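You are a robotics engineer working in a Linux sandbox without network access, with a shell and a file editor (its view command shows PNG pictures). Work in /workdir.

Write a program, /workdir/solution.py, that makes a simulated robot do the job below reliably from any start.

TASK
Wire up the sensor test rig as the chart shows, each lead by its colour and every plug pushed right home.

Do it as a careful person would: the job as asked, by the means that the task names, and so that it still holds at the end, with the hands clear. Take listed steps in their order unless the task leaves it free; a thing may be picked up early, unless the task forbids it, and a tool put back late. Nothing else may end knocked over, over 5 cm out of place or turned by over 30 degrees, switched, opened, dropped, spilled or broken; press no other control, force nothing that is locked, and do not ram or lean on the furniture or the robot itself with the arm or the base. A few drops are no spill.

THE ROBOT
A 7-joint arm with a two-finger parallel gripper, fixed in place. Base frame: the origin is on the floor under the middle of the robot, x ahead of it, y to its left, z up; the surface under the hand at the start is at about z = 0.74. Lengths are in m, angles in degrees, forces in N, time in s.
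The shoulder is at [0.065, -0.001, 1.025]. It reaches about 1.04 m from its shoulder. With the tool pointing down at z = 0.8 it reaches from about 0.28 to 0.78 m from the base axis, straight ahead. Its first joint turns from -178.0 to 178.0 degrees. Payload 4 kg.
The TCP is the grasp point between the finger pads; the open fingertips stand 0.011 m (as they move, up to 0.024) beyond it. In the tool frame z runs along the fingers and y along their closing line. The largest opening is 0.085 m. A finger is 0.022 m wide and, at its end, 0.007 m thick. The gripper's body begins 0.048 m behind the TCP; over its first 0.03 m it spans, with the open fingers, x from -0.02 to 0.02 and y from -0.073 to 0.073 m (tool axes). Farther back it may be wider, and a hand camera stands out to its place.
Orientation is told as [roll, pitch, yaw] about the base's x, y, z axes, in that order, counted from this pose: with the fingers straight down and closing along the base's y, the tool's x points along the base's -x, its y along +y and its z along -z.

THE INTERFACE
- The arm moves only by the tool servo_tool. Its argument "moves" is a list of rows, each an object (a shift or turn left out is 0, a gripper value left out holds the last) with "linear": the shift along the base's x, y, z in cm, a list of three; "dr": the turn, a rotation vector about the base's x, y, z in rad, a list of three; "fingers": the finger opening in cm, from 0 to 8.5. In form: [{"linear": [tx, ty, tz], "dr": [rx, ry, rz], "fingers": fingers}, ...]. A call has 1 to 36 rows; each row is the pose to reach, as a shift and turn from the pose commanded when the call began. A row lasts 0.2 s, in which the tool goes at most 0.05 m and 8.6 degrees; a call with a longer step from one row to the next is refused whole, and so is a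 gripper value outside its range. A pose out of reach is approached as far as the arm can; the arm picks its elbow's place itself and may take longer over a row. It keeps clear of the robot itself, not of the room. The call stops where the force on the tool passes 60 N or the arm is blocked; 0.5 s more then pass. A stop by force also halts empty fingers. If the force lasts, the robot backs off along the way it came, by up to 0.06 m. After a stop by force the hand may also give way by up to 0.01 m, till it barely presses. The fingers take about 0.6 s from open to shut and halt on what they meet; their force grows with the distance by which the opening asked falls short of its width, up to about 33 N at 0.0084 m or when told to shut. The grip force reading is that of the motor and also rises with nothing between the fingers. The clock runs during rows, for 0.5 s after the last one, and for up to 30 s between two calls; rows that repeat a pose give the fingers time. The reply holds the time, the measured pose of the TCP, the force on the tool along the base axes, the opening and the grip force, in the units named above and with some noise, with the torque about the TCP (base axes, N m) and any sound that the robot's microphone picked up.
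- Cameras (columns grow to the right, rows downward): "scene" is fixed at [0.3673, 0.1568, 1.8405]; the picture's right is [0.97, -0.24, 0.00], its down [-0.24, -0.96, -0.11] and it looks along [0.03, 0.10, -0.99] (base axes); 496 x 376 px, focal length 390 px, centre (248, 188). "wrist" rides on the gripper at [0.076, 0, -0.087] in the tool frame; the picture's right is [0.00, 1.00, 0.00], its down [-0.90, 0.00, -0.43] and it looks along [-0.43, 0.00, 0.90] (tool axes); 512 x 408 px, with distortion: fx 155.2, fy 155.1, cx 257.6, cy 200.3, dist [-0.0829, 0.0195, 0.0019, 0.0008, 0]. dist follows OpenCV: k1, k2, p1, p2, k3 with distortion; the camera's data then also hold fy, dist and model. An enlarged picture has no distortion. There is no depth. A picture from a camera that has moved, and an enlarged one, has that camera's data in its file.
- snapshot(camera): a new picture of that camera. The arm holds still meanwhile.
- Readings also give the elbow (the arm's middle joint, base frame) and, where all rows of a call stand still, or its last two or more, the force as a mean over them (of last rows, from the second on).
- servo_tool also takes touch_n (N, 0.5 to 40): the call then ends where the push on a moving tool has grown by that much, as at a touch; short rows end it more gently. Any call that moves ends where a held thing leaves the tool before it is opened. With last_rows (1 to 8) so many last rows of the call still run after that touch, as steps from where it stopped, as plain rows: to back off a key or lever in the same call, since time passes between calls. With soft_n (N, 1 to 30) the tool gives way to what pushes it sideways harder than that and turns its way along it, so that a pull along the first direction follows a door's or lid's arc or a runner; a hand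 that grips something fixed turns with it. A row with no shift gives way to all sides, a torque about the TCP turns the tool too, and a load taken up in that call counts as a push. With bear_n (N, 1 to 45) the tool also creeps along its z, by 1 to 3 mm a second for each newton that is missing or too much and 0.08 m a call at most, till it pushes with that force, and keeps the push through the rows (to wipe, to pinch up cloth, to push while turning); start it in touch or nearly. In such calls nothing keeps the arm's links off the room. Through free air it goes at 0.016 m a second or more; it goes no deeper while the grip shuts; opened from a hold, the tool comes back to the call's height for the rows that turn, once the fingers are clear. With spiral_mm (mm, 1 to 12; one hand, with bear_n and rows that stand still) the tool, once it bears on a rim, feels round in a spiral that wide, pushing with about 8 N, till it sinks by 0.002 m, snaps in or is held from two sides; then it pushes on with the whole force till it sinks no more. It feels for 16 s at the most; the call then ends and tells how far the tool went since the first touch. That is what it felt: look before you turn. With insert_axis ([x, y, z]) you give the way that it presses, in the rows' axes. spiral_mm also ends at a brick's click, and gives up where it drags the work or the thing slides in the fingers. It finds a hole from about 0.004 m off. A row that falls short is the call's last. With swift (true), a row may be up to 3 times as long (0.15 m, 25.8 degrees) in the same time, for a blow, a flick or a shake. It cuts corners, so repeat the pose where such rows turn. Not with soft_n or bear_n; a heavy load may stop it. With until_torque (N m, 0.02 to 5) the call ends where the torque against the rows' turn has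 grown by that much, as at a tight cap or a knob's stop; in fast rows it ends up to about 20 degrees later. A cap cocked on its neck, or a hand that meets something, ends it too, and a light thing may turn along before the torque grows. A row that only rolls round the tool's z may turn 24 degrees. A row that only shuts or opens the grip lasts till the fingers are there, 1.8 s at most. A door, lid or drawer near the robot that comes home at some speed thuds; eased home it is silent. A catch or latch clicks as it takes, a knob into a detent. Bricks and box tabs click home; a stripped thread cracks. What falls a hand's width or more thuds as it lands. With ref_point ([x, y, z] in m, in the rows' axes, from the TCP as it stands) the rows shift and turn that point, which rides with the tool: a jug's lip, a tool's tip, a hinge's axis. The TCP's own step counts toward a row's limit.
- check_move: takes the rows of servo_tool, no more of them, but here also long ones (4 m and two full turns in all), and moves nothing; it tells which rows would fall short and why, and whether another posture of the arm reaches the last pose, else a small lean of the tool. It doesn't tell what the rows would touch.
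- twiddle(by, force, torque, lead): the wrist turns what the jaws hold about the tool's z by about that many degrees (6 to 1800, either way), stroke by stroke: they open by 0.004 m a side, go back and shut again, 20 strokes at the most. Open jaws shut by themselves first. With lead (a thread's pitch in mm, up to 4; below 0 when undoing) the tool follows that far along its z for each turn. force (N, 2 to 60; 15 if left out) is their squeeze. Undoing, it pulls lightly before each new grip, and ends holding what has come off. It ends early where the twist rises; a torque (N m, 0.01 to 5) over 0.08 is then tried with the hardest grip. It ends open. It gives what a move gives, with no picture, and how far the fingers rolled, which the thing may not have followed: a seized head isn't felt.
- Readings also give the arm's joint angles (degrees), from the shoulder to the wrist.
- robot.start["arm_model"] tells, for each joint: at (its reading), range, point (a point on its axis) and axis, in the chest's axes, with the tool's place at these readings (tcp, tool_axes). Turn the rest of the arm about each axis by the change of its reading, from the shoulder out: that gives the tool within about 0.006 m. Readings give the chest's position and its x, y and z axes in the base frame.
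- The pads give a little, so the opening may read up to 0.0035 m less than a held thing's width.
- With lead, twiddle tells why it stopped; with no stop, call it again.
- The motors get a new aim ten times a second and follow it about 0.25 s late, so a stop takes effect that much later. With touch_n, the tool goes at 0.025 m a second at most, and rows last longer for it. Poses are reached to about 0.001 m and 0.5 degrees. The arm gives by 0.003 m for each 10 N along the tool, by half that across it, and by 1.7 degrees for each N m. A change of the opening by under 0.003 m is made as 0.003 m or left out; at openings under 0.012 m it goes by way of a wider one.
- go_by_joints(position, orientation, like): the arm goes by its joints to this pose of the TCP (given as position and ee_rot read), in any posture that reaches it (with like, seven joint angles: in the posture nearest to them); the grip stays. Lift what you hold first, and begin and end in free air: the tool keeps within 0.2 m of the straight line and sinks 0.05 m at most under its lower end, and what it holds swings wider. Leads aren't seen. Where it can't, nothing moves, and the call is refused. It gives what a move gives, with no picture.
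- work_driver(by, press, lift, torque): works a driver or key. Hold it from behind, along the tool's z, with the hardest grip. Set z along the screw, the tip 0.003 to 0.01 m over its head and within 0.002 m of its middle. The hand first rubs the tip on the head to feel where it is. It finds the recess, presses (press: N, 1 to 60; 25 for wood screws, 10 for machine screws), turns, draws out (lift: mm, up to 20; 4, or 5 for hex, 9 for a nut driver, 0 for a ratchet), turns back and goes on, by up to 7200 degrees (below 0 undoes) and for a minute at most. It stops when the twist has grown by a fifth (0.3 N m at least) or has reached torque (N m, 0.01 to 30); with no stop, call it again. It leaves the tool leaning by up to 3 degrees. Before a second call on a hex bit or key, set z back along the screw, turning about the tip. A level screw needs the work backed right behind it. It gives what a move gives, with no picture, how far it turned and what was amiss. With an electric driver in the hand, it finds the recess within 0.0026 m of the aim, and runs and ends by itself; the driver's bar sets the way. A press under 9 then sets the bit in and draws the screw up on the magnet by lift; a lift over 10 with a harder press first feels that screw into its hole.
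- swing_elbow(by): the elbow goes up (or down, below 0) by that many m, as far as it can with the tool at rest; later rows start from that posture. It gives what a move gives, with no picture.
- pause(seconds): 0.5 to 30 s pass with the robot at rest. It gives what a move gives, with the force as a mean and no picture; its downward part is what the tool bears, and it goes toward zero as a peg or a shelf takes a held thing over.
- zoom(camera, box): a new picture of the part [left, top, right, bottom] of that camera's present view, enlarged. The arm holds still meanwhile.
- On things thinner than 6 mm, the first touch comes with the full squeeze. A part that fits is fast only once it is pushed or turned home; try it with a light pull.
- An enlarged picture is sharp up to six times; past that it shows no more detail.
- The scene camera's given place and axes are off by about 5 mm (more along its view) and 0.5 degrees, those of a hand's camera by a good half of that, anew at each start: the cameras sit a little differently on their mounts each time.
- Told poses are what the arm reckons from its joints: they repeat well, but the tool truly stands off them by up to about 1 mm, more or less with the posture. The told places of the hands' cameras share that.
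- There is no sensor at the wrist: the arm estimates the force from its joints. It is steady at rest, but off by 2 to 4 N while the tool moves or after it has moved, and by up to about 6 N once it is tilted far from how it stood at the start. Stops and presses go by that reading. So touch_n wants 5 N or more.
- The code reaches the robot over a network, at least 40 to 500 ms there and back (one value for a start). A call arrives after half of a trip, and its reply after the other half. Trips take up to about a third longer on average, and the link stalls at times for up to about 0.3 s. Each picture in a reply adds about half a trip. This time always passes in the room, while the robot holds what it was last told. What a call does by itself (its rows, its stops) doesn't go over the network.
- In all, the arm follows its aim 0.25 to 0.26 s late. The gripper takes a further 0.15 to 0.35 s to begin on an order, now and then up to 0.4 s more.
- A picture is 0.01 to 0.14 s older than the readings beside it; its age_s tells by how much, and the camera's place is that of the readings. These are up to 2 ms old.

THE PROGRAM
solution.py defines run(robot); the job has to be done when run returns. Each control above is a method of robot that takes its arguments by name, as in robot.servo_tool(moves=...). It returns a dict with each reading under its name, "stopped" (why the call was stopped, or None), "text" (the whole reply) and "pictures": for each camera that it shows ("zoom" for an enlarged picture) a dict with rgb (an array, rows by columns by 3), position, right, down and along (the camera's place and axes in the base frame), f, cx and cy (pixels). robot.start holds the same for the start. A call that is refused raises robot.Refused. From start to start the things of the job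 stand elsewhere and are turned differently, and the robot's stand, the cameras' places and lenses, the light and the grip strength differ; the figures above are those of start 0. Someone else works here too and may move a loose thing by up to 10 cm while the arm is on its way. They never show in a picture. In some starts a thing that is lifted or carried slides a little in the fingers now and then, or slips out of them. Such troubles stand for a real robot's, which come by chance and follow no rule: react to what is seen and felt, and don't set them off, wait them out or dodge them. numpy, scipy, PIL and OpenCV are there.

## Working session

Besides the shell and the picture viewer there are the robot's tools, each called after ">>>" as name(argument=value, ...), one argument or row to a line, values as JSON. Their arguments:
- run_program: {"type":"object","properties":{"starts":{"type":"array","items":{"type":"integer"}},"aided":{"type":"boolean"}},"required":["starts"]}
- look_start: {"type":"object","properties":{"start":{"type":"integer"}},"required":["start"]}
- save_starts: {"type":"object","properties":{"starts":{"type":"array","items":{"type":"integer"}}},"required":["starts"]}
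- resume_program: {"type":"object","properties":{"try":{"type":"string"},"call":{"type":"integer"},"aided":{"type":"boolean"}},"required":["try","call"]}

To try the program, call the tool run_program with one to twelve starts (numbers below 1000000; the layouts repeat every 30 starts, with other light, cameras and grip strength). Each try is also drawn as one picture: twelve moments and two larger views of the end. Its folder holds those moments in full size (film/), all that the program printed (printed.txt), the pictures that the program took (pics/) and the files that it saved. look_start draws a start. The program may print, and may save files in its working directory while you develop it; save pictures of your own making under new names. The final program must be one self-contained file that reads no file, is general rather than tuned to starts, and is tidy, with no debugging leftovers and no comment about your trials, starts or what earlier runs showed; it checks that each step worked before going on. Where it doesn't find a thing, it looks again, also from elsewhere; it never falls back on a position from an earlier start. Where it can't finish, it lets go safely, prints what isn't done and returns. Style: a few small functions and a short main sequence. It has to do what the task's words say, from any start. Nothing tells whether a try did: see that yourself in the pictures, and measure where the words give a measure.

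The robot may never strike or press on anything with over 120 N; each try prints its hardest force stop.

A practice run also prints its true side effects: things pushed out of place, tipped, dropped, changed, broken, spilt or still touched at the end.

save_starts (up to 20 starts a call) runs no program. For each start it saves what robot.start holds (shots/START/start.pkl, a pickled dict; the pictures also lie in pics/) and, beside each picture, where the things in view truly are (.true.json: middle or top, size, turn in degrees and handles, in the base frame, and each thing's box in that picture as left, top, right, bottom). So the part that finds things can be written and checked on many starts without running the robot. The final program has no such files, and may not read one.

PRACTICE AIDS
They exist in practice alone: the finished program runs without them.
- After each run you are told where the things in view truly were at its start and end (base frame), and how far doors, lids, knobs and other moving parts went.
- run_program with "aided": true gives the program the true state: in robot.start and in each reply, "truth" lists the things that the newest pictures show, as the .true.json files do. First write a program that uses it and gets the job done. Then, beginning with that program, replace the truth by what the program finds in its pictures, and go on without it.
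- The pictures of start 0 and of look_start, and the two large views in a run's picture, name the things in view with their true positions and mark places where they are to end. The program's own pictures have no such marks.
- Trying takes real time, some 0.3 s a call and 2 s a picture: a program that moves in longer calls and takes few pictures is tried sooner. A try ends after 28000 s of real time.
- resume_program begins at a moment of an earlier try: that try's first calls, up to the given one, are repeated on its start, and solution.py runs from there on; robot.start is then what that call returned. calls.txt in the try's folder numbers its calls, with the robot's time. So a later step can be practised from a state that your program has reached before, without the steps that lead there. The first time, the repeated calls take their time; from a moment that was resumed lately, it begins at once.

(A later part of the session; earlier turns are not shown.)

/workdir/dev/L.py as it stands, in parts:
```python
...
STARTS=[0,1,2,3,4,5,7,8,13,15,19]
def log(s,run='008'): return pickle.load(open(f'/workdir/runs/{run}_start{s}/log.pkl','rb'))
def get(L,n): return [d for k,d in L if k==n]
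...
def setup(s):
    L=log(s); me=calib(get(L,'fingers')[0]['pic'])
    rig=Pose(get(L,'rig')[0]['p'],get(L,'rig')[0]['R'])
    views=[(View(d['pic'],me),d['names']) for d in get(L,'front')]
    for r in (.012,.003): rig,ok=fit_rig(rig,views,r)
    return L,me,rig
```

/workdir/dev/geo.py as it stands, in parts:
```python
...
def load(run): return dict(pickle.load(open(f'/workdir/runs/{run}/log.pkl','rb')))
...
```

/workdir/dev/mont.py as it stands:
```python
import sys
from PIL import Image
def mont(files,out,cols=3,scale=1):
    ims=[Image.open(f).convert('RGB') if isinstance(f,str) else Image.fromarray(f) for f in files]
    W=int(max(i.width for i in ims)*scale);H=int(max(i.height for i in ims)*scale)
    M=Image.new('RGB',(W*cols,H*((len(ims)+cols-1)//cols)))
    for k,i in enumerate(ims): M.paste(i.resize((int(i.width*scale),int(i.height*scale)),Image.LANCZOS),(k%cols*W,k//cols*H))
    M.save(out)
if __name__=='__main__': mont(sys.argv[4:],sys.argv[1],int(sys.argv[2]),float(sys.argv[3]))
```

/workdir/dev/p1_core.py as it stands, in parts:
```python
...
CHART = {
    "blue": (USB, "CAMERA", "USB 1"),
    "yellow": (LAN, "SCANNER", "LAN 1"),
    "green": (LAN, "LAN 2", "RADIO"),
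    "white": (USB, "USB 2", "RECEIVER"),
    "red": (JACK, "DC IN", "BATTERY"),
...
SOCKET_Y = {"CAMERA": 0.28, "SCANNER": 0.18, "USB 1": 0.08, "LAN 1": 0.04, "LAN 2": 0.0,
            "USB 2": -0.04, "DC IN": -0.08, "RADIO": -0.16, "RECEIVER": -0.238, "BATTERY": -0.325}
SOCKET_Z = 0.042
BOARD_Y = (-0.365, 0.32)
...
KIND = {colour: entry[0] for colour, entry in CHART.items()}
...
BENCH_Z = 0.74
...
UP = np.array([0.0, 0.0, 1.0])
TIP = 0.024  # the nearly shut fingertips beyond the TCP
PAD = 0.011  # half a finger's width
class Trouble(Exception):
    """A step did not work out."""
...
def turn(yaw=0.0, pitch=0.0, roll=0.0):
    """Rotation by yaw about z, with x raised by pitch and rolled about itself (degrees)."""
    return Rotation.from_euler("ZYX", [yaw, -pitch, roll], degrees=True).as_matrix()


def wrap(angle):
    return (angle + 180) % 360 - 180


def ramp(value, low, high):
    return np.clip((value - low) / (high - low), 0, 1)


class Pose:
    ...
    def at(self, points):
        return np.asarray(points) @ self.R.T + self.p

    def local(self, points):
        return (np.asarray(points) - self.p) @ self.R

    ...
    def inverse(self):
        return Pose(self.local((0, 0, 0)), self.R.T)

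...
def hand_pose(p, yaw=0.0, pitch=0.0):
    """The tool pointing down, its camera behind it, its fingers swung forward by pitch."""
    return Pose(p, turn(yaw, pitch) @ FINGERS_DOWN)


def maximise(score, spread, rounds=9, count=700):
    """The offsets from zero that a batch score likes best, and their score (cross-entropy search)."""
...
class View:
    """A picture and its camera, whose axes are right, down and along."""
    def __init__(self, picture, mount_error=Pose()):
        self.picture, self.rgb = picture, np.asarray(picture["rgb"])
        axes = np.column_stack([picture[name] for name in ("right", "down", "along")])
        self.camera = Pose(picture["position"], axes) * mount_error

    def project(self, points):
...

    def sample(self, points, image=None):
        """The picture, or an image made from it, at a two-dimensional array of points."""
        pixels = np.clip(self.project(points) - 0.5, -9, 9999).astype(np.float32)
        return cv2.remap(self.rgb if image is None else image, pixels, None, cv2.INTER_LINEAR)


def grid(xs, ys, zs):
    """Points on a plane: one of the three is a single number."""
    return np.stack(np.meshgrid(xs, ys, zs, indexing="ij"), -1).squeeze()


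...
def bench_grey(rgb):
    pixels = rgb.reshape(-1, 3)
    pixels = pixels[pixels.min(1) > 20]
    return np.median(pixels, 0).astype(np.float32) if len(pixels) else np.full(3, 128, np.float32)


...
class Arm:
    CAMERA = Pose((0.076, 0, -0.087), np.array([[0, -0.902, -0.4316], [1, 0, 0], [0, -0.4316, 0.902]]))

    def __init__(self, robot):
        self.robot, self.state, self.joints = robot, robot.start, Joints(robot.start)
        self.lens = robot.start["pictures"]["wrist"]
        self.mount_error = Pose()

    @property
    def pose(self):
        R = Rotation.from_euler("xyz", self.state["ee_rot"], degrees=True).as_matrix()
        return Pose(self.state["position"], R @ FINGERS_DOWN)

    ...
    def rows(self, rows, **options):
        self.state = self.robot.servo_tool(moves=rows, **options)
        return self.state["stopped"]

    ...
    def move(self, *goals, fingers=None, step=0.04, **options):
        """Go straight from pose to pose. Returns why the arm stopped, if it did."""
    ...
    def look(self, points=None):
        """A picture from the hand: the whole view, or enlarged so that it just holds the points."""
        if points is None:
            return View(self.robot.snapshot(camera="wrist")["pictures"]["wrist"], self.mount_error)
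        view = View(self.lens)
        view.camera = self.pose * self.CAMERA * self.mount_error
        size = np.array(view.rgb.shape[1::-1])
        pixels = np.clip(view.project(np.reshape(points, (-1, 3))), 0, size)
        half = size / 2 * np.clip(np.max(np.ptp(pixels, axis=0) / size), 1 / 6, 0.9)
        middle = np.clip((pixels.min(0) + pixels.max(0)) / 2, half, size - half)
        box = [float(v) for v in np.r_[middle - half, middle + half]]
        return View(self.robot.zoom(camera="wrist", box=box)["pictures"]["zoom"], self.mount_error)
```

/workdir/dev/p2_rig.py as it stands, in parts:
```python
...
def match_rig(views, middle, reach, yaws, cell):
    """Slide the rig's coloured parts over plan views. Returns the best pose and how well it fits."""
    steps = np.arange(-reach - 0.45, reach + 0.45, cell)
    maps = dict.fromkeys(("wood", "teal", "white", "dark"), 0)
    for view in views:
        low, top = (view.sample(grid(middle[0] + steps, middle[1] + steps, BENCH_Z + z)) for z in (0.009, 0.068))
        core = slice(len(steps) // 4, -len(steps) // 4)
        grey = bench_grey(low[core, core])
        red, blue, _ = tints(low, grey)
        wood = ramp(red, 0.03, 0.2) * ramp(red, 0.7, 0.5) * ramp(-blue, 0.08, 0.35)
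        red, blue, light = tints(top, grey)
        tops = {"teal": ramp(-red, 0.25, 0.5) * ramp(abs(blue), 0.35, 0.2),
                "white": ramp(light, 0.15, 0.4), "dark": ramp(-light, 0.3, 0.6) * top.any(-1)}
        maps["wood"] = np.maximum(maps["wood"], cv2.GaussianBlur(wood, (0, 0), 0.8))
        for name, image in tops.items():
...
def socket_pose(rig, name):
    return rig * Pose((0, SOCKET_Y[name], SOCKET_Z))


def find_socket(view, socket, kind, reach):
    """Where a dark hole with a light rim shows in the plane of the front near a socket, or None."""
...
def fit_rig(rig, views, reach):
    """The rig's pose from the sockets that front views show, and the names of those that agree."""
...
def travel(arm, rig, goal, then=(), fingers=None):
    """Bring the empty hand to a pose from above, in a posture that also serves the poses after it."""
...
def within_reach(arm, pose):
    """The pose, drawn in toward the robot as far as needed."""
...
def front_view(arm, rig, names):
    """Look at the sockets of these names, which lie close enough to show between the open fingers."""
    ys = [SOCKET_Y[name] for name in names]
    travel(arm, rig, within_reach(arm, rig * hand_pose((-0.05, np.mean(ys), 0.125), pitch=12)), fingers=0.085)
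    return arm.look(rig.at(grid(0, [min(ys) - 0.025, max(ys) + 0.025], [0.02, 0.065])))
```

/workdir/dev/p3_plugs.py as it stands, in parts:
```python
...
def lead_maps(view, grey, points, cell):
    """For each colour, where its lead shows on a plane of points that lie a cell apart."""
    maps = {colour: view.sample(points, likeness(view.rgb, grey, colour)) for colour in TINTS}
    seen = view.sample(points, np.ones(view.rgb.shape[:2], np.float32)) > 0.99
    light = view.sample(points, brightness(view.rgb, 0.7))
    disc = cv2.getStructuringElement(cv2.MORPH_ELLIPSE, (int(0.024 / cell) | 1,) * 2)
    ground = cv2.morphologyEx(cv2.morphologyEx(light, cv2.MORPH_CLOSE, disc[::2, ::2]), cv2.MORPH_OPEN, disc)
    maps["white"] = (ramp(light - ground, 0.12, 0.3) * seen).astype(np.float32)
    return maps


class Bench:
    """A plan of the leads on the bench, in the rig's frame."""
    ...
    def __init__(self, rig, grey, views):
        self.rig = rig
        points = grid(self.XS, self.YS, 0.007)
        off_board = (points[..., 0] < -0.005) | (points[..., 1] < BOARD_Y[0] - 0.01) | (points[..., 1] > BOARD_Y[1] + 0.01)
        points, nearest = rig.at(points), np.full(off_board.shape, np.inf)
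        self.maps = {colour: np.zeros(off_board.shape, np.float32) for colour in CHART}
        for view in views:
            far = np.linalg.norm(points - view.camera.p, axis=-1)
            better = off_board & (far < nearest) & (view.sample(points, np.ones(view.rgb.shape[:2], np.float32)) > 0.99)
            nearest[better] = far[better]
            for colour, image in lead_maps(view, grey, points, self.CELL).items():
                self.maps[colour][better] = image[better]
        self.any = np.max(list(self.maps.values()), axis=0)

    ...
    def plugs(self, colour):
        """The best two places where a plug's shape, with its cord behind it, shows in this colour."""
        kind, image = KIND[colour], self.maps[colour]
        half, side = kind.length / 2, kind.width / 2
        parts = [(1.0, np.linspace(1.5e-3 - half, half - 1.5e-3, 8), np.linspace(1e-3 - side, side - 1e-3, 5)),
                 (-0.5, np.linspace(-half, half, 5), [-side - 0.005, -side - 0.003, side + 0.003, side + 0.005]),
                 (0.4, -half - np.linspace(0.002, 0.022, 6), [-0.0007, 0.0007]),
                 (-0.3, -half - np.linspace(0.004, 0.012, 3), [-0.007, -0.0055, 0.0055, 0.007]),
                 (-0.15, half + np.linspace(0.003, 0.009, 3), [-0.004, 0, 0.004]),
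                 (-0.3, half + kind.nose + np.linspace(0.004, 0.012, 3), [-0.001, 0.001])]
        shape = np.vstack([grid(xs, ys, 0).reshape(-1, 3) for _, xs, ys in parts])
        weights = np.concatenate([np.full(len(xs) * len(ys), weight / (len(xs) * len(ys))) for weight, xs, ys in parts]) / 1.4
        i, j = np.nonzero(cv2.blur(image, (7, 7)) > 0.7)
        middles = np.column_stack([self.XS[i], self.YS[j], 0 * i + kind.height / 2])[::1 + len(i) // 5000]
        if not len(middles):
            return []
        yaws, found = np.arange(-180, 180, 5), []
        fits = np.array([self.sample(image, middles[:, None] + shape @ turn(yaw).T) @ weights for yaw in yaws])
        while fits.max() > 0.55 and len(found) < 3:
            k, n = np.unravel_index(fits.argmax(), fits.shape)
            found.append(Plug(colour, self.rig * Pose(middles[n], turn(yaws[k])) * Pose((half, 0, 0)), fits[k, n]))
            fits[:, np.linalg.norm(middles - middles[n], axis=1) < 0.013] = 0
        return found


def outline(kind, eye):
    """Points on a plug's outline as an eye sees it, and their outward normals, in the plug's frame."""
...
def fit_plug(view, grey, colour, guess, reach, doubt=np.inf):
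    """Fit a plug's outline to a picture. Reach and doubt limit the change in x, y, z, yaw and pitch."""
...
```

View /tmp/a.png

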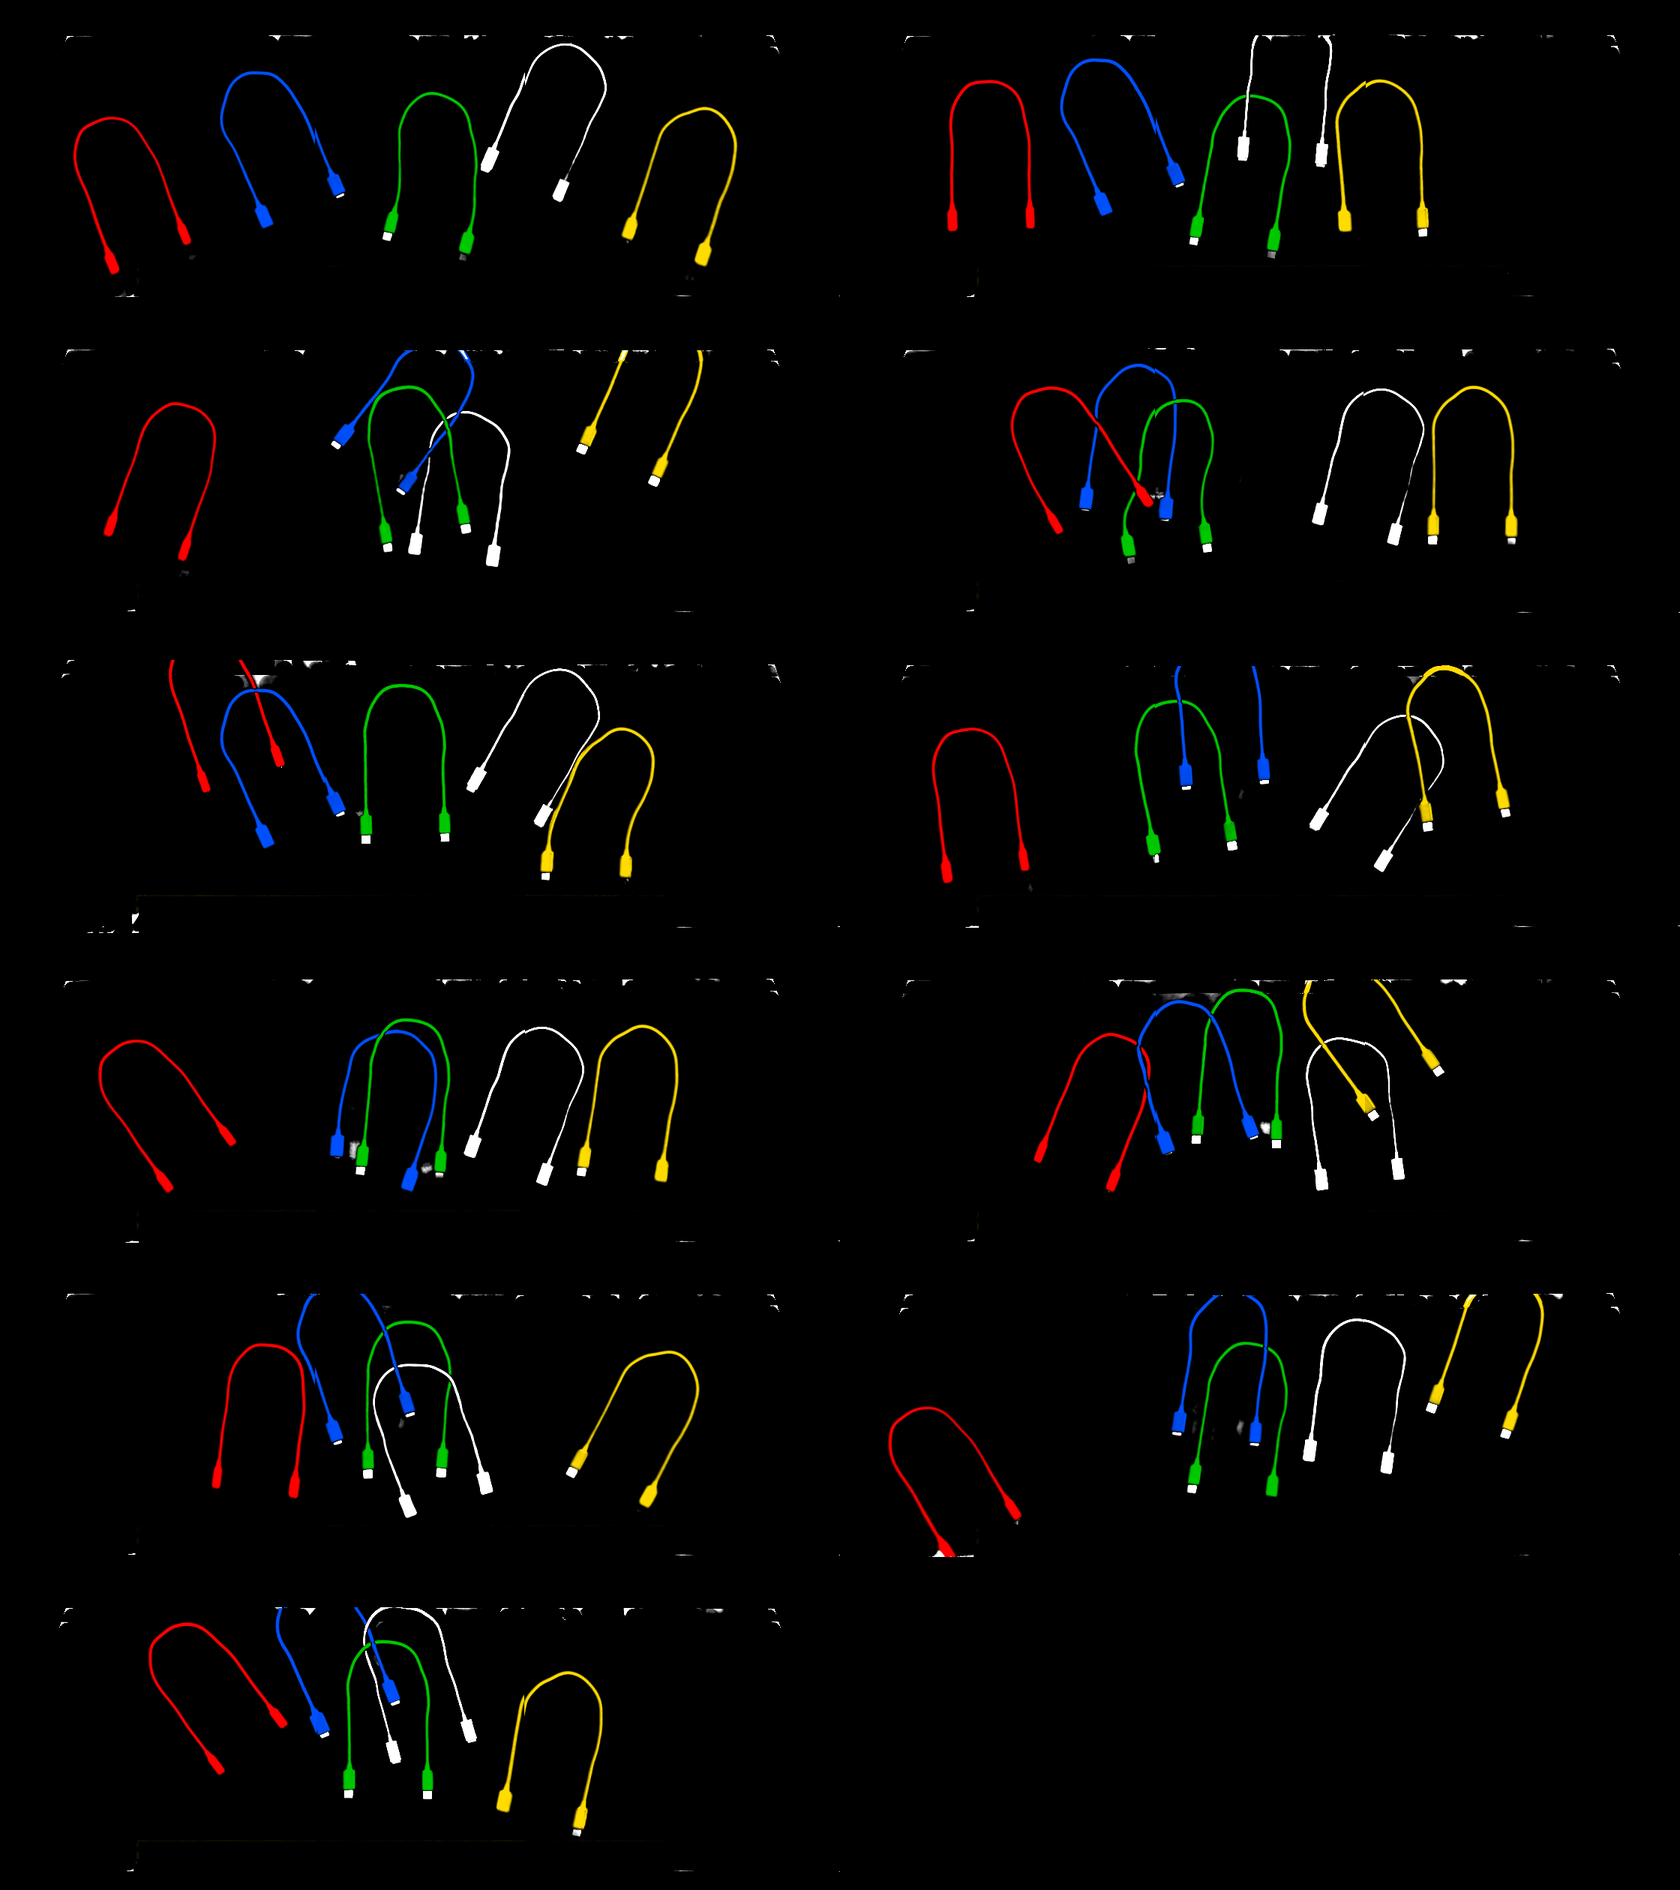

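```bash
cd /workdir/dev; python3 - <<'EOF'
s=open('p3_plugs.py').read()
s=s.replace('''            fits[:, np.linalg.norm(middles - middles[n], axis=1) < 0.013] = 0
''','''            fits[:, (abs((middles - middles[n]) @ turn(yaws[k])) < (0.03, 0.011, 1)).all(1)] = 0
''')
s=s.replace('''    seen = view.sample(points, np.ones(view.rgb.shape[:2], np.float32)) > 0.99
    light''','''    light''').replace("(ramp(light - ground, 0.12, 0.3) * seen).astype(np.float32)","ramp(light - ground, 0.12, 0.3)")
s=s.replace("(view.sample(points, np.ones(view.rgb.shape[:2], np.float32)) > 0.99)","view.shows(points)")
open('p3_plugs.py','w').write(s)
s=open('p1_core.py').read()
s=s.replace('''    def sample(self, points, image=None):
        """The picture, or an image made from it, at a two-dimensional array of points."""
        pixels = np.clip(self.project(points) - 0.5, -9, 9999).astype(np.float32)
        return cv2.remap(self.rgb if image is None else image, pixels, None, cv2.INTER_LINEAR)
''','''    def shows(self, points):
        pixels = self.project(points)
        return ((pixels > 0) & (pixels < self.rgb.shape[1::-1])).all(-1)

    def sample(self, points, image=None, border=cv2.BORDER_REPLICATE):
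        """The picture, or an image made from it, at a two-dimensional array of points."""
        pixels = np.clip(self.project(points) - 0.5, -9, 9999).astype(np.float32)
        return cv2.remap(self.rgb if image is None else image, pixels, None, cv2.INTER_LINEAR, borderMode=border)
''')
open('p1_core.py','w').write(s)
s=open('p2_rig.py').read()
s=s.replace('''        low, top = (view.sample(grid(middle[0] + steps, middle[1] + steps, BENCH_Z + z)) for z in (0.009, 0.068))
''','''        low, top = (view.sample(grid(middle[0] + steps, middle[1] + steps, BENCH_Z + z), border=cv2.BORDER_CONSTANT)
                    for z in (0.009, 0.068))
''')
open('p2_rig.py','w').write(s)
EOF
cat > t10.py <<'EOF'
exec(open('/workdir/dev/L.py').read())
import time
ims=[];E={};rng=np.random.default_rng(1)
def draw(v,p):
    im=v.rgb.copy(); P,N=outline(KIND[p.colour],p.pose.local(v.camera.p))
    for u in v.project(p.pose.at(P)): cv2.circle(im,tuple(((u-.5)*16).astype(int)),16,(255,0,255),-1,cv2.LINE_AA,4)
    return im
for s in STARTS:
    L,me,rig=setup(s); P=get(L,'plan'); grey=bench_grey(P[1]['pic']['rgb'])
    for d in get(L,'hover'):
        v=View(d['pic'],me); T=d['plug']; c=T['name'].split()[0]; k=KIND[c]
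        tp=Pose(np.r_[T['centre'][:2],rig.p[2]+k.height/2],turn(T['yaw']+90))*Pose((-(k.nose-k.length-.009)/2,0,0))
        g=tp*Pose(np.r_[rng.uniform(-.004,.004,2),0],turn(rng.uniform(-8,8)))
        t=time.time();p=fit_plug(v,grey,c,g,(.006,.006,1e-6,14,1e-3));t=time.time()-t
        q=fit_plug(v,grey,c,p.pose,(.003,.001,.004,2,10))
        e=tp.local(p.pose.p)*1000; f=tp.local(q.pose.p)*1000
        E.setdefault(c,[]).append([*e[:2],wrap(p.pose.yaw-tp.yaw),p.fit,f[0],f[2],np.degrees(np.arcsin(q.pose.R[2,0])),q.fit])
        if s==1: ims.append(draw(v,p)[100:350,150:360])
print(t)
for c,a in E.items(): print(c,'\n',np.mean(a,0),'\n',np.std(a,0),np.min(a,0)[3])
mont(ims,'/tmp/a.png',5,1.6)
EOF
python3 t10.py
```

```text
0.10447168350219727
yellow 
 [-0.0974 -0.0995  0.0123  0.7963  0.3847 -0.709  -0.7788  0.8561] 
 [0.5097 0.5384 0.6563 0.052  0.7444 0.4437 1.0961 0.0092] 0.7189518527571971
white 
 [ 0.3508 -0.3371 -0.2279  0.8415  0.0619 -0.2128 -8.2213  0.8921] 
 [0.6079 0.6463 0.5114 0.0382 2.4323 2.9309 5.3057 0.0447] 0.778270355636602
green 
 [ 0.0441 -0.1729  0.0424  0.8269  0.7909 -0.8868 -0.0268  0.8601] 
 [0.4362 0.5392 0.482  0.0248 0.5015 0.24   0.7221 0.0085] 0.7825370449286242
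blue 
 [ 0.4517  0.3    -0.099   0.7367 -2.4361  2.6863 -2.5418  0.8768] 
 [0.5769 0.4668 0.4167 0.0744 0.7017 0.5221 0.647  0.0126] 0.6460714138762649
red 
 [ 0.8301  0.0283 -0.0143  0.8421  0.9503  0.4234  4.8665  0.8645] 
 [0.5648 0.6461 0.2322 0.0175 0.3335 0.5598 3.1485 0.0121] 0.799782889833053
```

View /tmp/a.png

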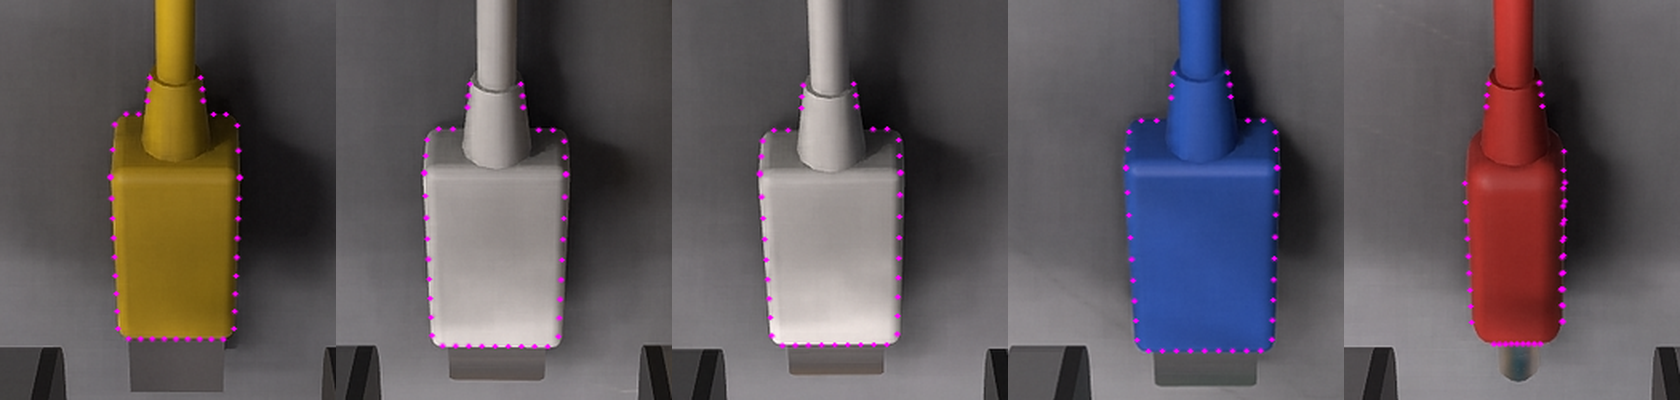

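```bash
cd /workdir/dev; cat > t11.py <<'EOF'
exec(open('/workdir/dev/L.py').read())
D={}
for s in STARTS[:6]:
    L,me,rig=setup(s); P=get(L,'plan'); grey=bench_grey(P[1]['pic']['rgb'])
    for d in get(L,'hover'):
        v=View(d['pic'],me); T=d['plug']; c=T['name'].split()[0]; k=KIND[c]
        tp=Pose(np.r_[T['centre'][:2],rig.p[2]+k.height/2],turn(T['yaw']+90))*Pose((-(k.nose-k.length-.009)/2,0,0))
        D.setdefault(c,[]).append((v,grey,tp))
for c,items in D.items():
    k0=KIND[c]
    for field in ('width','length'):
        out=[]
        for dv in (-.001,-.0005,0,.0005,.001):
            KIND[c]=k0._replace(**{field:getattr(k0,field)+dv})
            out.append(np.mean([fit_plug(v,g,c,tp,(.003,.003,1e-6,4,1e-3)).fit for v,g,tp in items[:4]]))
        print(c,field,getattr(k0,field),np.array(out))
    KIND[c]=k0
EOF
python3 t11.py
```

```text
yellow width 0.014 [0.6607 0.8221 0.8379 0.6961 0.5663]
yellow length 0.026 [0.8082 0.857  0.8379 0.7519 0.7018]
white width 0.0155 [0.6926 0.793  0.848  0.8989 0.8593]
white length 0.028 [0.7811 0.7984 0.848  0.843  0.7847]
green width 0.014 [0.6576 0.8215 0.8436 0.695  0.574 ]
green length 0.026 [0.8052 0.8553 0.8436 0.7585 0.7099]
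blue width 0.0155 [0.5974 0.6304 0.7953 0.8566 0.7527]
blue length 0.028 [0.6643 0.7186 0.7953 0.8057 0.7536]
red width 0.011 [0.6795 0.8045 0.8368 0.7374 0.6686]
red length 0.027 [0.8264 0.8338 0.8368 0.837  0.8341]
```

```bash
cd /workdir/dev; sed -i 's/^USB = Kind.*/USB = Kind(0.028, 0.016, 0.0085, 0.0013, 0.009, (0.0132, 0.0056))/; s/^LAN = Kind.*/LAN = Kind(0.0258, 0.0139, 0.012, 0.0013, 0.013, (0.0129, 0.0092))/' p1_core.py; python3 - <<'EOF'
exec(open('/workdir/dev/L.py').read())
import json
for s in range(20):
    T=json.load(open(glob.glob(f'/workdir/shots/{s}/pics/*scene*.true.json')[0]))
    T=T['things'] if isinstance(T,dict) and 'things' in T else T
    st=pickle.load(open(f'/workdir/shots/{s}/start.pkl','rb'))
    rig,fit=match_rig([View(st['pictures']['scene'])], (0.45, 0), 0.6, np.arange(-15, 60, 1.5), 0.004)
    if s==0: print([t['name'] for t in T])
    print(s,rig.p[:2],round(rig.yaw),[(t['name'],list(np.round(rig.local(t.get('centre',t.get('top')))[:2],2)),t.get('size')) for t in T if not any(w in t['name'] for w in('plug','lead','socket','chart','rig','USB','LAN'))])
EOF
```

```text
['blue lead', 'blue plug', 'blue plug', 'yellow lead', 'yellow plug', 'yellow plug', 'green lead', 'green plug', 'green plug', 'white lead', 'white plug', 'white plug', 'red lead', 'red plug', 'red plug']
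0 [0.516 0.398] 45 []
1 [0.536 0.354] 45 []
2 [0.596 0.314] 45 []
3 [ 0.54  -0.194] 0 []
4 [0.612 0.358] 45 []
5 [ 0.544 -0.15 ] 0 []
6 [0.496 0.39 ] 45 []
7 [0.548 0.286] 45 []
8 [0.528 0.398] 45 []
9 [0.504 0.338] 45 []
10 [ 0.54  -0.138] 0 []
11 [0.548 0.346] 45 []
12 [0.54  0.366] 45 []
13 [0.584 0.25 ] 45 []
14 [ 0.552 -0.07 ] 0 []
15 [0.58  0.246] 45 []
16 [0.548 0.286] 45 []
17 [ 0.548 -0.118] 0 []
18 [0.608 0.282] 45 []
19 [0.54  0.254] 45 []
```

```bash
cd /workdir/dev; python3 - <<'EOF'
exec(open('/workdir/dev/L.py').read())
for s in STARTS:
    L=log(s); rig=Pose(get(L,'rig')[0]['p'],get(L,'rig')[0]['R']); seen={}
    for k,d in L:
        for t in d.get('truth',[])+d.get('state',{}).get('truth',[]):
            if not any(w in t['name'] for w in('plug','lead')): seen[t['name']]=(list(map(float,np.round(rig.local(t.get('centre',t.get('top')))[:2],2))),t.get('size'))
    print(s,seen)
mont([f'/workdir/shots/{s}/pics/000_scene.png' for s in (0,3,9,10,14,17)],'/tmp/a.png',3,1.2)
EOF
```

```text
0 {'wiring chart': ([0.27, 0.02], [0.42, 0.193, 0.265]), 'red log book': ([0.3, -0.44], [0.148, 0.21, 0.018])}
1 {'wiring chart': ([0.28, 0.01], [0.42, 0.193, 0.265]), 'red log book': ([0.3, -0.44], [0.148, 0.21, 0.018]), 'parcel tape roll': ([-0.0, -0.69], [0.108, 0.108, 0.048])}
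2 {'wiring chart': ([0.25, 0.1], [0.42, 0.193, 0.265]), 'red log book': ([0.3, -0.44], [0.148, 0.21, 0.018])}
3 {'wiring chart': ([0.28, -0.04], [0.42, 0.193, 0.265])}
4 {'wiring chart': ([0.25, -0.06], [0.42, 0.193, 0.265])}
5 {'wiring chart': ([0.27, -0.08], [0.42, 0.193, 0.265]), 'red log book': ([0.3, -0.44], [0.148, 0.21, 0.018])}
7 {'wiring chart': ([0.27, -0.0], [0.42, 0.193, 0.265]), 'red log book': ([0.29, -0.44], [0.148, 0.21, 0.018])}
8 {'wiring chart': ([0.23, -0.09], [0.42, 0.193, 0.265])}
13 {'wiring chart': ([0.25, 0.08], [0.42, 0.193, 0.265]), 'red log book': ([0.3, -0.44], [0.148, 0.21, 0.018])}
15 {'wiring chart': ([0.25, -0.11], [0.42, 0.193, 0.265]), 'red log book': ([0.29, -0.44], [0.148, 0.21, 0.018])}
19 {'wiring chart': ([0.29, 0.01], [0.42, 0.193, 0.265]), 'red log book': ([0.29, -0.44], [0.148, 0.21, 0.018])}
```

View /tmp/a.png

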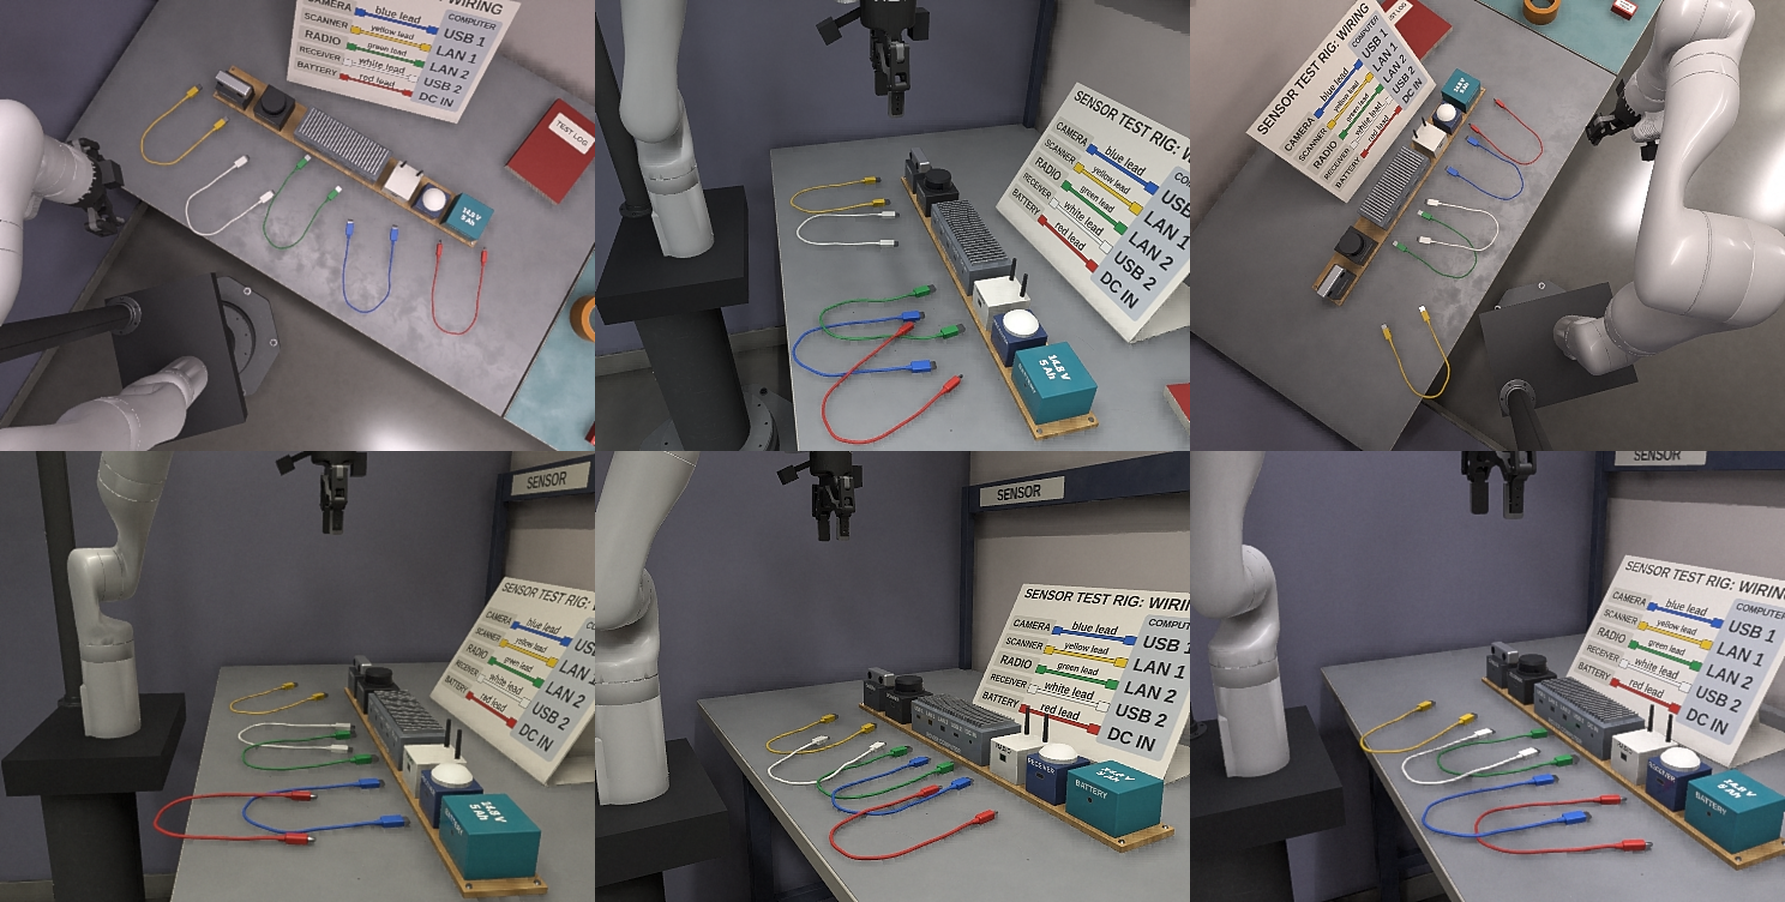

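```bash
cd /workdir/dev; python3 - <<'EOF'
s=open('p1_core.py').read()
s=s.replace("CAMERA = Pose((0.076, 0, -0.087),","CAMERA = Pose((0.0763, -0.0001, -0.0862),")
s=s.replace('''        self.mount_error = Pose()
''','''        self.mount_error, self.grey = Pose(), None
''')
s+='''
    def hand_in(self, view):
        """The tool's pose as it was for a picture."""
        return view.camera * (self.CAMERA * self.mount_error).inverse()


'''
s=s.replace('self.mount_error)\n\n\n    def hand_in','self.mount_error)\n\n    def hand_in').replace('self.mount_error)\n\n\n\n    def hand_in','self.mount_error)\n\n    def hand_in')
open('p1_core.py','w').write(s)
s=open('p2_rig.py').read().rstrip()+'''


def calibrate(arm, rig):
    """Learn how the hand's camera sits, from the open fingers' edges, and the bench's grey behind them."""
    travel(arm, rig, rig * hand_pose((-0.16, 0.05, 0.10), pitch=-10), fingers=0.085)
    arm.grip(0.085)
    view = arm.look(arm.pose.at(grid([-0.015, 0.015], [-0.055, 0.055], 0.011)))
    edges = [((PAD, 0.045, 0.0107), (PAD, 0.0485, 0.0107), (0, 0, 1)), ((0.007, 0.0425, 0.0107), (-0.007, 0.0425, 0.0107), (0, -1, 0)),
             ((-PAD, 0.0425, 0.005), (-PAD, 0.0425, -0.013), (0, -1, 0))]
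    inside, outside = (arm.hand_in(view).at(np.vstack([(np.linspace(a, b, 10) + gap * np.array(normal)) * (1, side, 1)
                                                       for a, b, normal in edges for side in (1, -1)])) for gap in (-3e-4, 3e-4))
    light = cv2.GaussianBlur(np.sqrt(view.rgb.astype(np.float32).mean(-1)), (0, 0), 1)

    def score(shifts):
        shifts = (shifts @ view.camera.R.T)[:, None]
        return np.minimum(view.sample(outside - shifts, light) - view.sample(inside - shifts, light), 3).mean(1)

    shift, fit = maximise(score, (0.008, 0.008, 0.011), rounds=12)
    keep('calib', pic=vd(view), shift=shift, fit=fit)
    if fit > 0.8:
        arm.mount_error = arm.mount_error * Pose(shift)
    arm.grey = bench_grey(view.rgb)


def find_rig(arm, scene):
    rig, fit = match_rig([View(scene)], (0.45, 0), 0.6, np.arange(-120, 120, 1.5), 0.004)
    travel(arm, rig, rig * hand_pose((-0.14, 0, 0.24), pitch=10), fingers=0.085)
    rig, fit = match_rig([arm.look()], rig.p, 0.06, rig.yaw + np.arange(-7, 7, 0.4), 0.002)
    calibrate(arm, rig)
    views = [(front_view(arm, rig, names), names) for names in GROUPS]
    for reach in (0.012, 0.003):
        rig, agreed = fit_rig(rig, views, reach)
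    keep('rig', p=rig.p, R=rig.R, agreed=agreed, me=arm.mount_error.p, grey=arm.grey)
    return rig


'''
open('p2_rig.py','w').write(s)
s=open('p1_core.py').read()
s=s.replace("SOCKET_Z = 0.042",'''GROUPS = (["CAMERA", "SCANNER"], ["USB 1", "LAN 1", "LAN 2", "USB 2", "DC IN"], ["RADIO", "RECEIVER", "BATTERY"])
SOCKET_Z = 0.042''')
open('p1_core.py','w').write(s)
EOF
cat > hooks.py <<'EOF'
import pickle
LOG = []
def keep(name, **data):
    LOG.append((name, data))
def dump():
    pickle.dump(LOG, open('log.pkl', 'wb'))
def vd(view):
    return dict(view.picture)
def pp(pose):
    return (pose.p, pose.R)
def note(*a):
    with open('notes.txt', 'a') as f:
        print(*a, file=f)
def st(arm):
    return {k: v for k, v in arm.state.items() if k not in ('pictures', 'arm_model')}
np.set_printoptions(precision=2, suppress=True, linewidth=170)
EOF
cat > exp1.py <<'EOF'
def survey(arm, rig):
    views = []
    for y in sorted((-0.28, 0, 0.28), key=lambda y: y * np.sign(rig.local(arm.pose.p)[1] + 1e-9), reverse=True):
        travel(arm, rig, within_reach(arm, rig * hand_pose((-0.065, y, 0.215), pitch=-4)), fingers=0.085)
        views.append(arm.look(rig.at(grid([-0.32, 0.07], [y - 0.2, y + 0.2], 0))))
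    keep('survey', pics=[vd(v) for v in views])
    return Bench(rig, arm.grey, views)


def grip_on(kind, pitch=15):
    tip = hand_pose((-0.014, 0, 0.0008 + PAD * abs(np.sin(np.radians(pitch))) - kind.height / 2), pitch=pitch)
    return tip * Pose((0, 0, -TIP))


def clutter(bench, plug):
    kind = KIND[plug.colour]
    ys = kind.width / 2 + np.linspace(0.003, 0.011, 9)
    zone = (bench.rig.inverse() * plug.pose).at(grid(np.linspace(-0.027, -0.003, 13), np.r_[ys, -ys], 0))
    return bench.sample(bench.any, zone).mean()


def choose(bench, open_sockets):
    rig, options = bench.rig, []
    loose = {}
    for colour, (_, *sockets) in CHART.items():
        free = [name for name in sockets if name in open_sockets]
        loose[colour] = bench.plugs(colour)[:len(free)]
    note('loose', [(c[0], round(p.fit, 2), list(np.round(rig.local(p.pose.p)[:2], 3).tolist()), round(wrap(p.pose.yaw - rig.yaw)), round(float(clutter(bench, p)), 2)) for c in loose for p in loose[c]])
    for colour, plugs in loose.items():
        for plug in plugs:
            for name in CHART[colour][1:]:
                if name not in open_sockets: continue
                cost = 20 * clutter(bench, plug)
                here = rig.local(plug.pose.p)
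                if len(plugs) == 2:
                    other = [p for p in plugs if p is not plug][0]
                    cost += 0.5 + 10 * max(0, np.linalg.norm(other.pose.p - socket_pose(rig, name).p) - 0.2)
                    crossed = (rig.local(other.pose.p)[1] < here[1]) != (name == CHART[colour][1])
                    cost += CROSS * crossed
                for c in loose:
                    for p in loose[c]:
                        q = rig.local(p.pose.p)
                        if p is not plug and abs(q[1] - SOCKET_Y[name]) < 0.05: cost += ramp(q[0], -0.09, -0.03) * 2
                options.append((cost, plug, name))
    return sorted(options, key=lambda o: o[0])


def pick(arm, rig, plug, name):
    kind = KIND[plug.colour]
    grip = grip_on(kind)
    travel(arm, rig, plug.pose * grip + 0.04 * UP, then=[plug.pose * grip, socket_pose(rig, name) * grip], fingers=kind.width + 0.006)
    view = arm.look(plug.pose.at(grid([-0.05, 0.02], [-0.03, 0.03], 0)))
    plug = fit_plug(view, arm.grey, plug.colour, plug.pose, (0.007, 0.006, 1e-6, 14, 1e-3))
    keep('hover', pic=vd(view), pose=pp(plug.pose), fit=plug.fit, colour=plug.colour)
    note(' hover', round(plug.fit, 2))
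    if plug.fit < 0.5: raise Trouble('plug not where it was')
    goal = plug.pose * grip
    stop = arm.move(goal + 0.025 * UP, goal + 0.009 * UP, step=0.02)
    stop = stop or arm.move(goal, step=0.002, touch_n=8)
    note(' down', stop, 1000 * (arm.pose.p - goal.p), arm.force)
    arm.grip(0)
    note(' grip', arm.width, arm.state['grip_force'], arm.force)
    keep('gripped', state=st(arm))
    if abs(arm.width - kind.width) > 0.002: raise Trouble('bad width')
    return arm.pose.inverse() * plug.pose


def connect(arm, rig, plug, name):
    kind, socket = KIND[plug.colour], socket_pose(rig, name)
    held = pick(arm, rig, plug, name)
    start = rig.inverse() * arm.pose * held
    x = min(start.p[0], -0.075)
    path = [start + (0, 0, 0.015), Pose((x, start.p[1], 0.06), start.R), Pose((-0.075, SOCKET_Y[name], 0.06)), Pose((-0.012 - kind.nose, SOCKET_Y[name], SOCKET_Z))]
    stop = arm.move(*[rig * p * held.inverse() for p in path], step=0.025)
    note(' carried', stop, arm.width, arm.force)
    view = arm.look((arm.pose * held).at(grid([-0.04, 0.03], [-0.015, 0.015], 0)))
    guess = arm.hand_in(view) * held
    seen = fit_plug(view, arm.grey, plug.colour, guess, (0.005, 0.0015, 0.005, 2, 15), doubt=np.array([0.002, 0.002, 0.002, 3, 5]))
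    hole = find_socket(view, socket, kind, 0.003)
    d = guess.inverse() * seen.pose
    note(' inhand', round(seen.fit, 2), 1000 * d.p, round(d.yaw, 1), round(np.degrees(np.arcsin(d.R[2, 0])), 1), 'hole', None if hole is None else 1000 * socket.local(hole))
    keep('inhand', pic=vd(view), guess=pp(guess), seen=pp(seen.pose), colour=plug.colour, socket=name, state=st(arm))
    held = grip_on(kind).inverse() if False else held
    if hole is not None: socket = Pose(hole, socket.R)
    arm.move(socket * Pose((-kind.nose - 0.002, 0, 0)) * held.inverse(), step=0.005)
    if MODE == 'spiral':
        stop = arm.rows([{}] * 3, bear_n=30, spiral_mm=3, insert_axis=list(rig.R[:, 0]))
        note(' push', repr(stop), arm.state.get('heard'), 1000 * socket.local((arm.pose * held).p), arm.force @ rig.R, [l for l in arm.state['text'].split('\n') if ':' not in l[:22]])
    else:
        for k in range(16):
            stop = arm.shift(rig.R[:, 0] * 0.002, step=0.001)
            note('   step', k, stop, arm.state.get('heard'), 1000 * socket.local((arm.pose * held).p), arm.force @ rig.R)
            if stop or arm.force @ rig.R[:, 0] < -30: break
    keep('pushed', state=st(arm), socket=name)
    for k in range(3):
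        f = arm.force @ rig.R[:, 0]
        if f > -4: break
        arm.shift(rig.R[:, 0] * f * 0.0005)
    depth = socket.local((arm.pose * held).p)
    note(' relaxed', 1000 * depth, arm.force @ rig.R)
    if depth[0] < -0.004:
        arm.shift(-rig.R[:, 0] * 0.08, step=0.01)
        arm.move(rig * Pose((-0.12, SOCKET_Y[name], kind.height / 2 + 0.001)) * held.inverse())
        arm.grip(kind.width + 0.008)
        raise Trouble('not in')
    arm.grip(kind.width + 0.008)
    arm.move(arm.pose + 0.035 * UP - 0.005 * rig.R[:, 0], step=0.02)
    view = arm.look(socket.at(grid([-0.045, 0.01], [-0.02, 0.02], 0)))
    seen = fit_plug(view, arm.grey, plug.colour, socket, (0.008, 0.002, 1e-6, 4, 1e-3))
    note(' seated', round(seen.fit, 2), 1000 * socket.local(seen.pose.p))
    keep('seated', pic=vd(view), socket=name, pose=pp(socket), colour=plug.colour)


def run(robot):
    global MODE, CROSS
    MODE = 'spiral' if int(1e4 * robot.start['position'][0]) % 2 else 'steps'
    CROSS = 0.5
    note(MODE)
    arm = Arm(robot)
    try:
        rig = find_rig(arm, robot.start['pictures']['scene'])
        open_sockets, bad = set(SOCKET_Y), []
        for _ in range(13):
            if not open_sockets: break
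            options = [o for o in choose(survey(arm, rig), open_sockets) if not any(np.linalg.norm(o[1].pose.p - b) < 0.01 for b in bad)]
            if not options: break
            cost, plug, name = options[0]
            note(plug.colour, name, round(cost, 2), rig.local(plug.pose.p) * 1000, 't', arm.state['time_s'])
            try:
                connect(arm, rig, plug, name)
                open_sockets.discard(name)
            except Trouble as e:
                note(' TROUBLE', e); bad.append(plug.pose.p)
                arm.grip(max(0.024, arm.width + 0.006))
        survey(arm, rig)
        print('left', open_sockets)
    finally:
        dump()
EOF
cat p1_core.py p2_rig.py p3_plugs.py hooks.py exp1.py > ../solution.py; python3 -c "
import pickle
for s in range(10):
    print(s,int(1e4*pickle.load(open(f'/workdir/shots/{s}/start.pkl','rb'))['position'][0])%2,end='; ')"; python3 -m pyflakes ../solution.py 2>/dev/null
```

```text
0 1; 1 0; 2 1; 3 0; 4 0; 5 0; 6 1; 7 0; 8 1; 9 0; 
```

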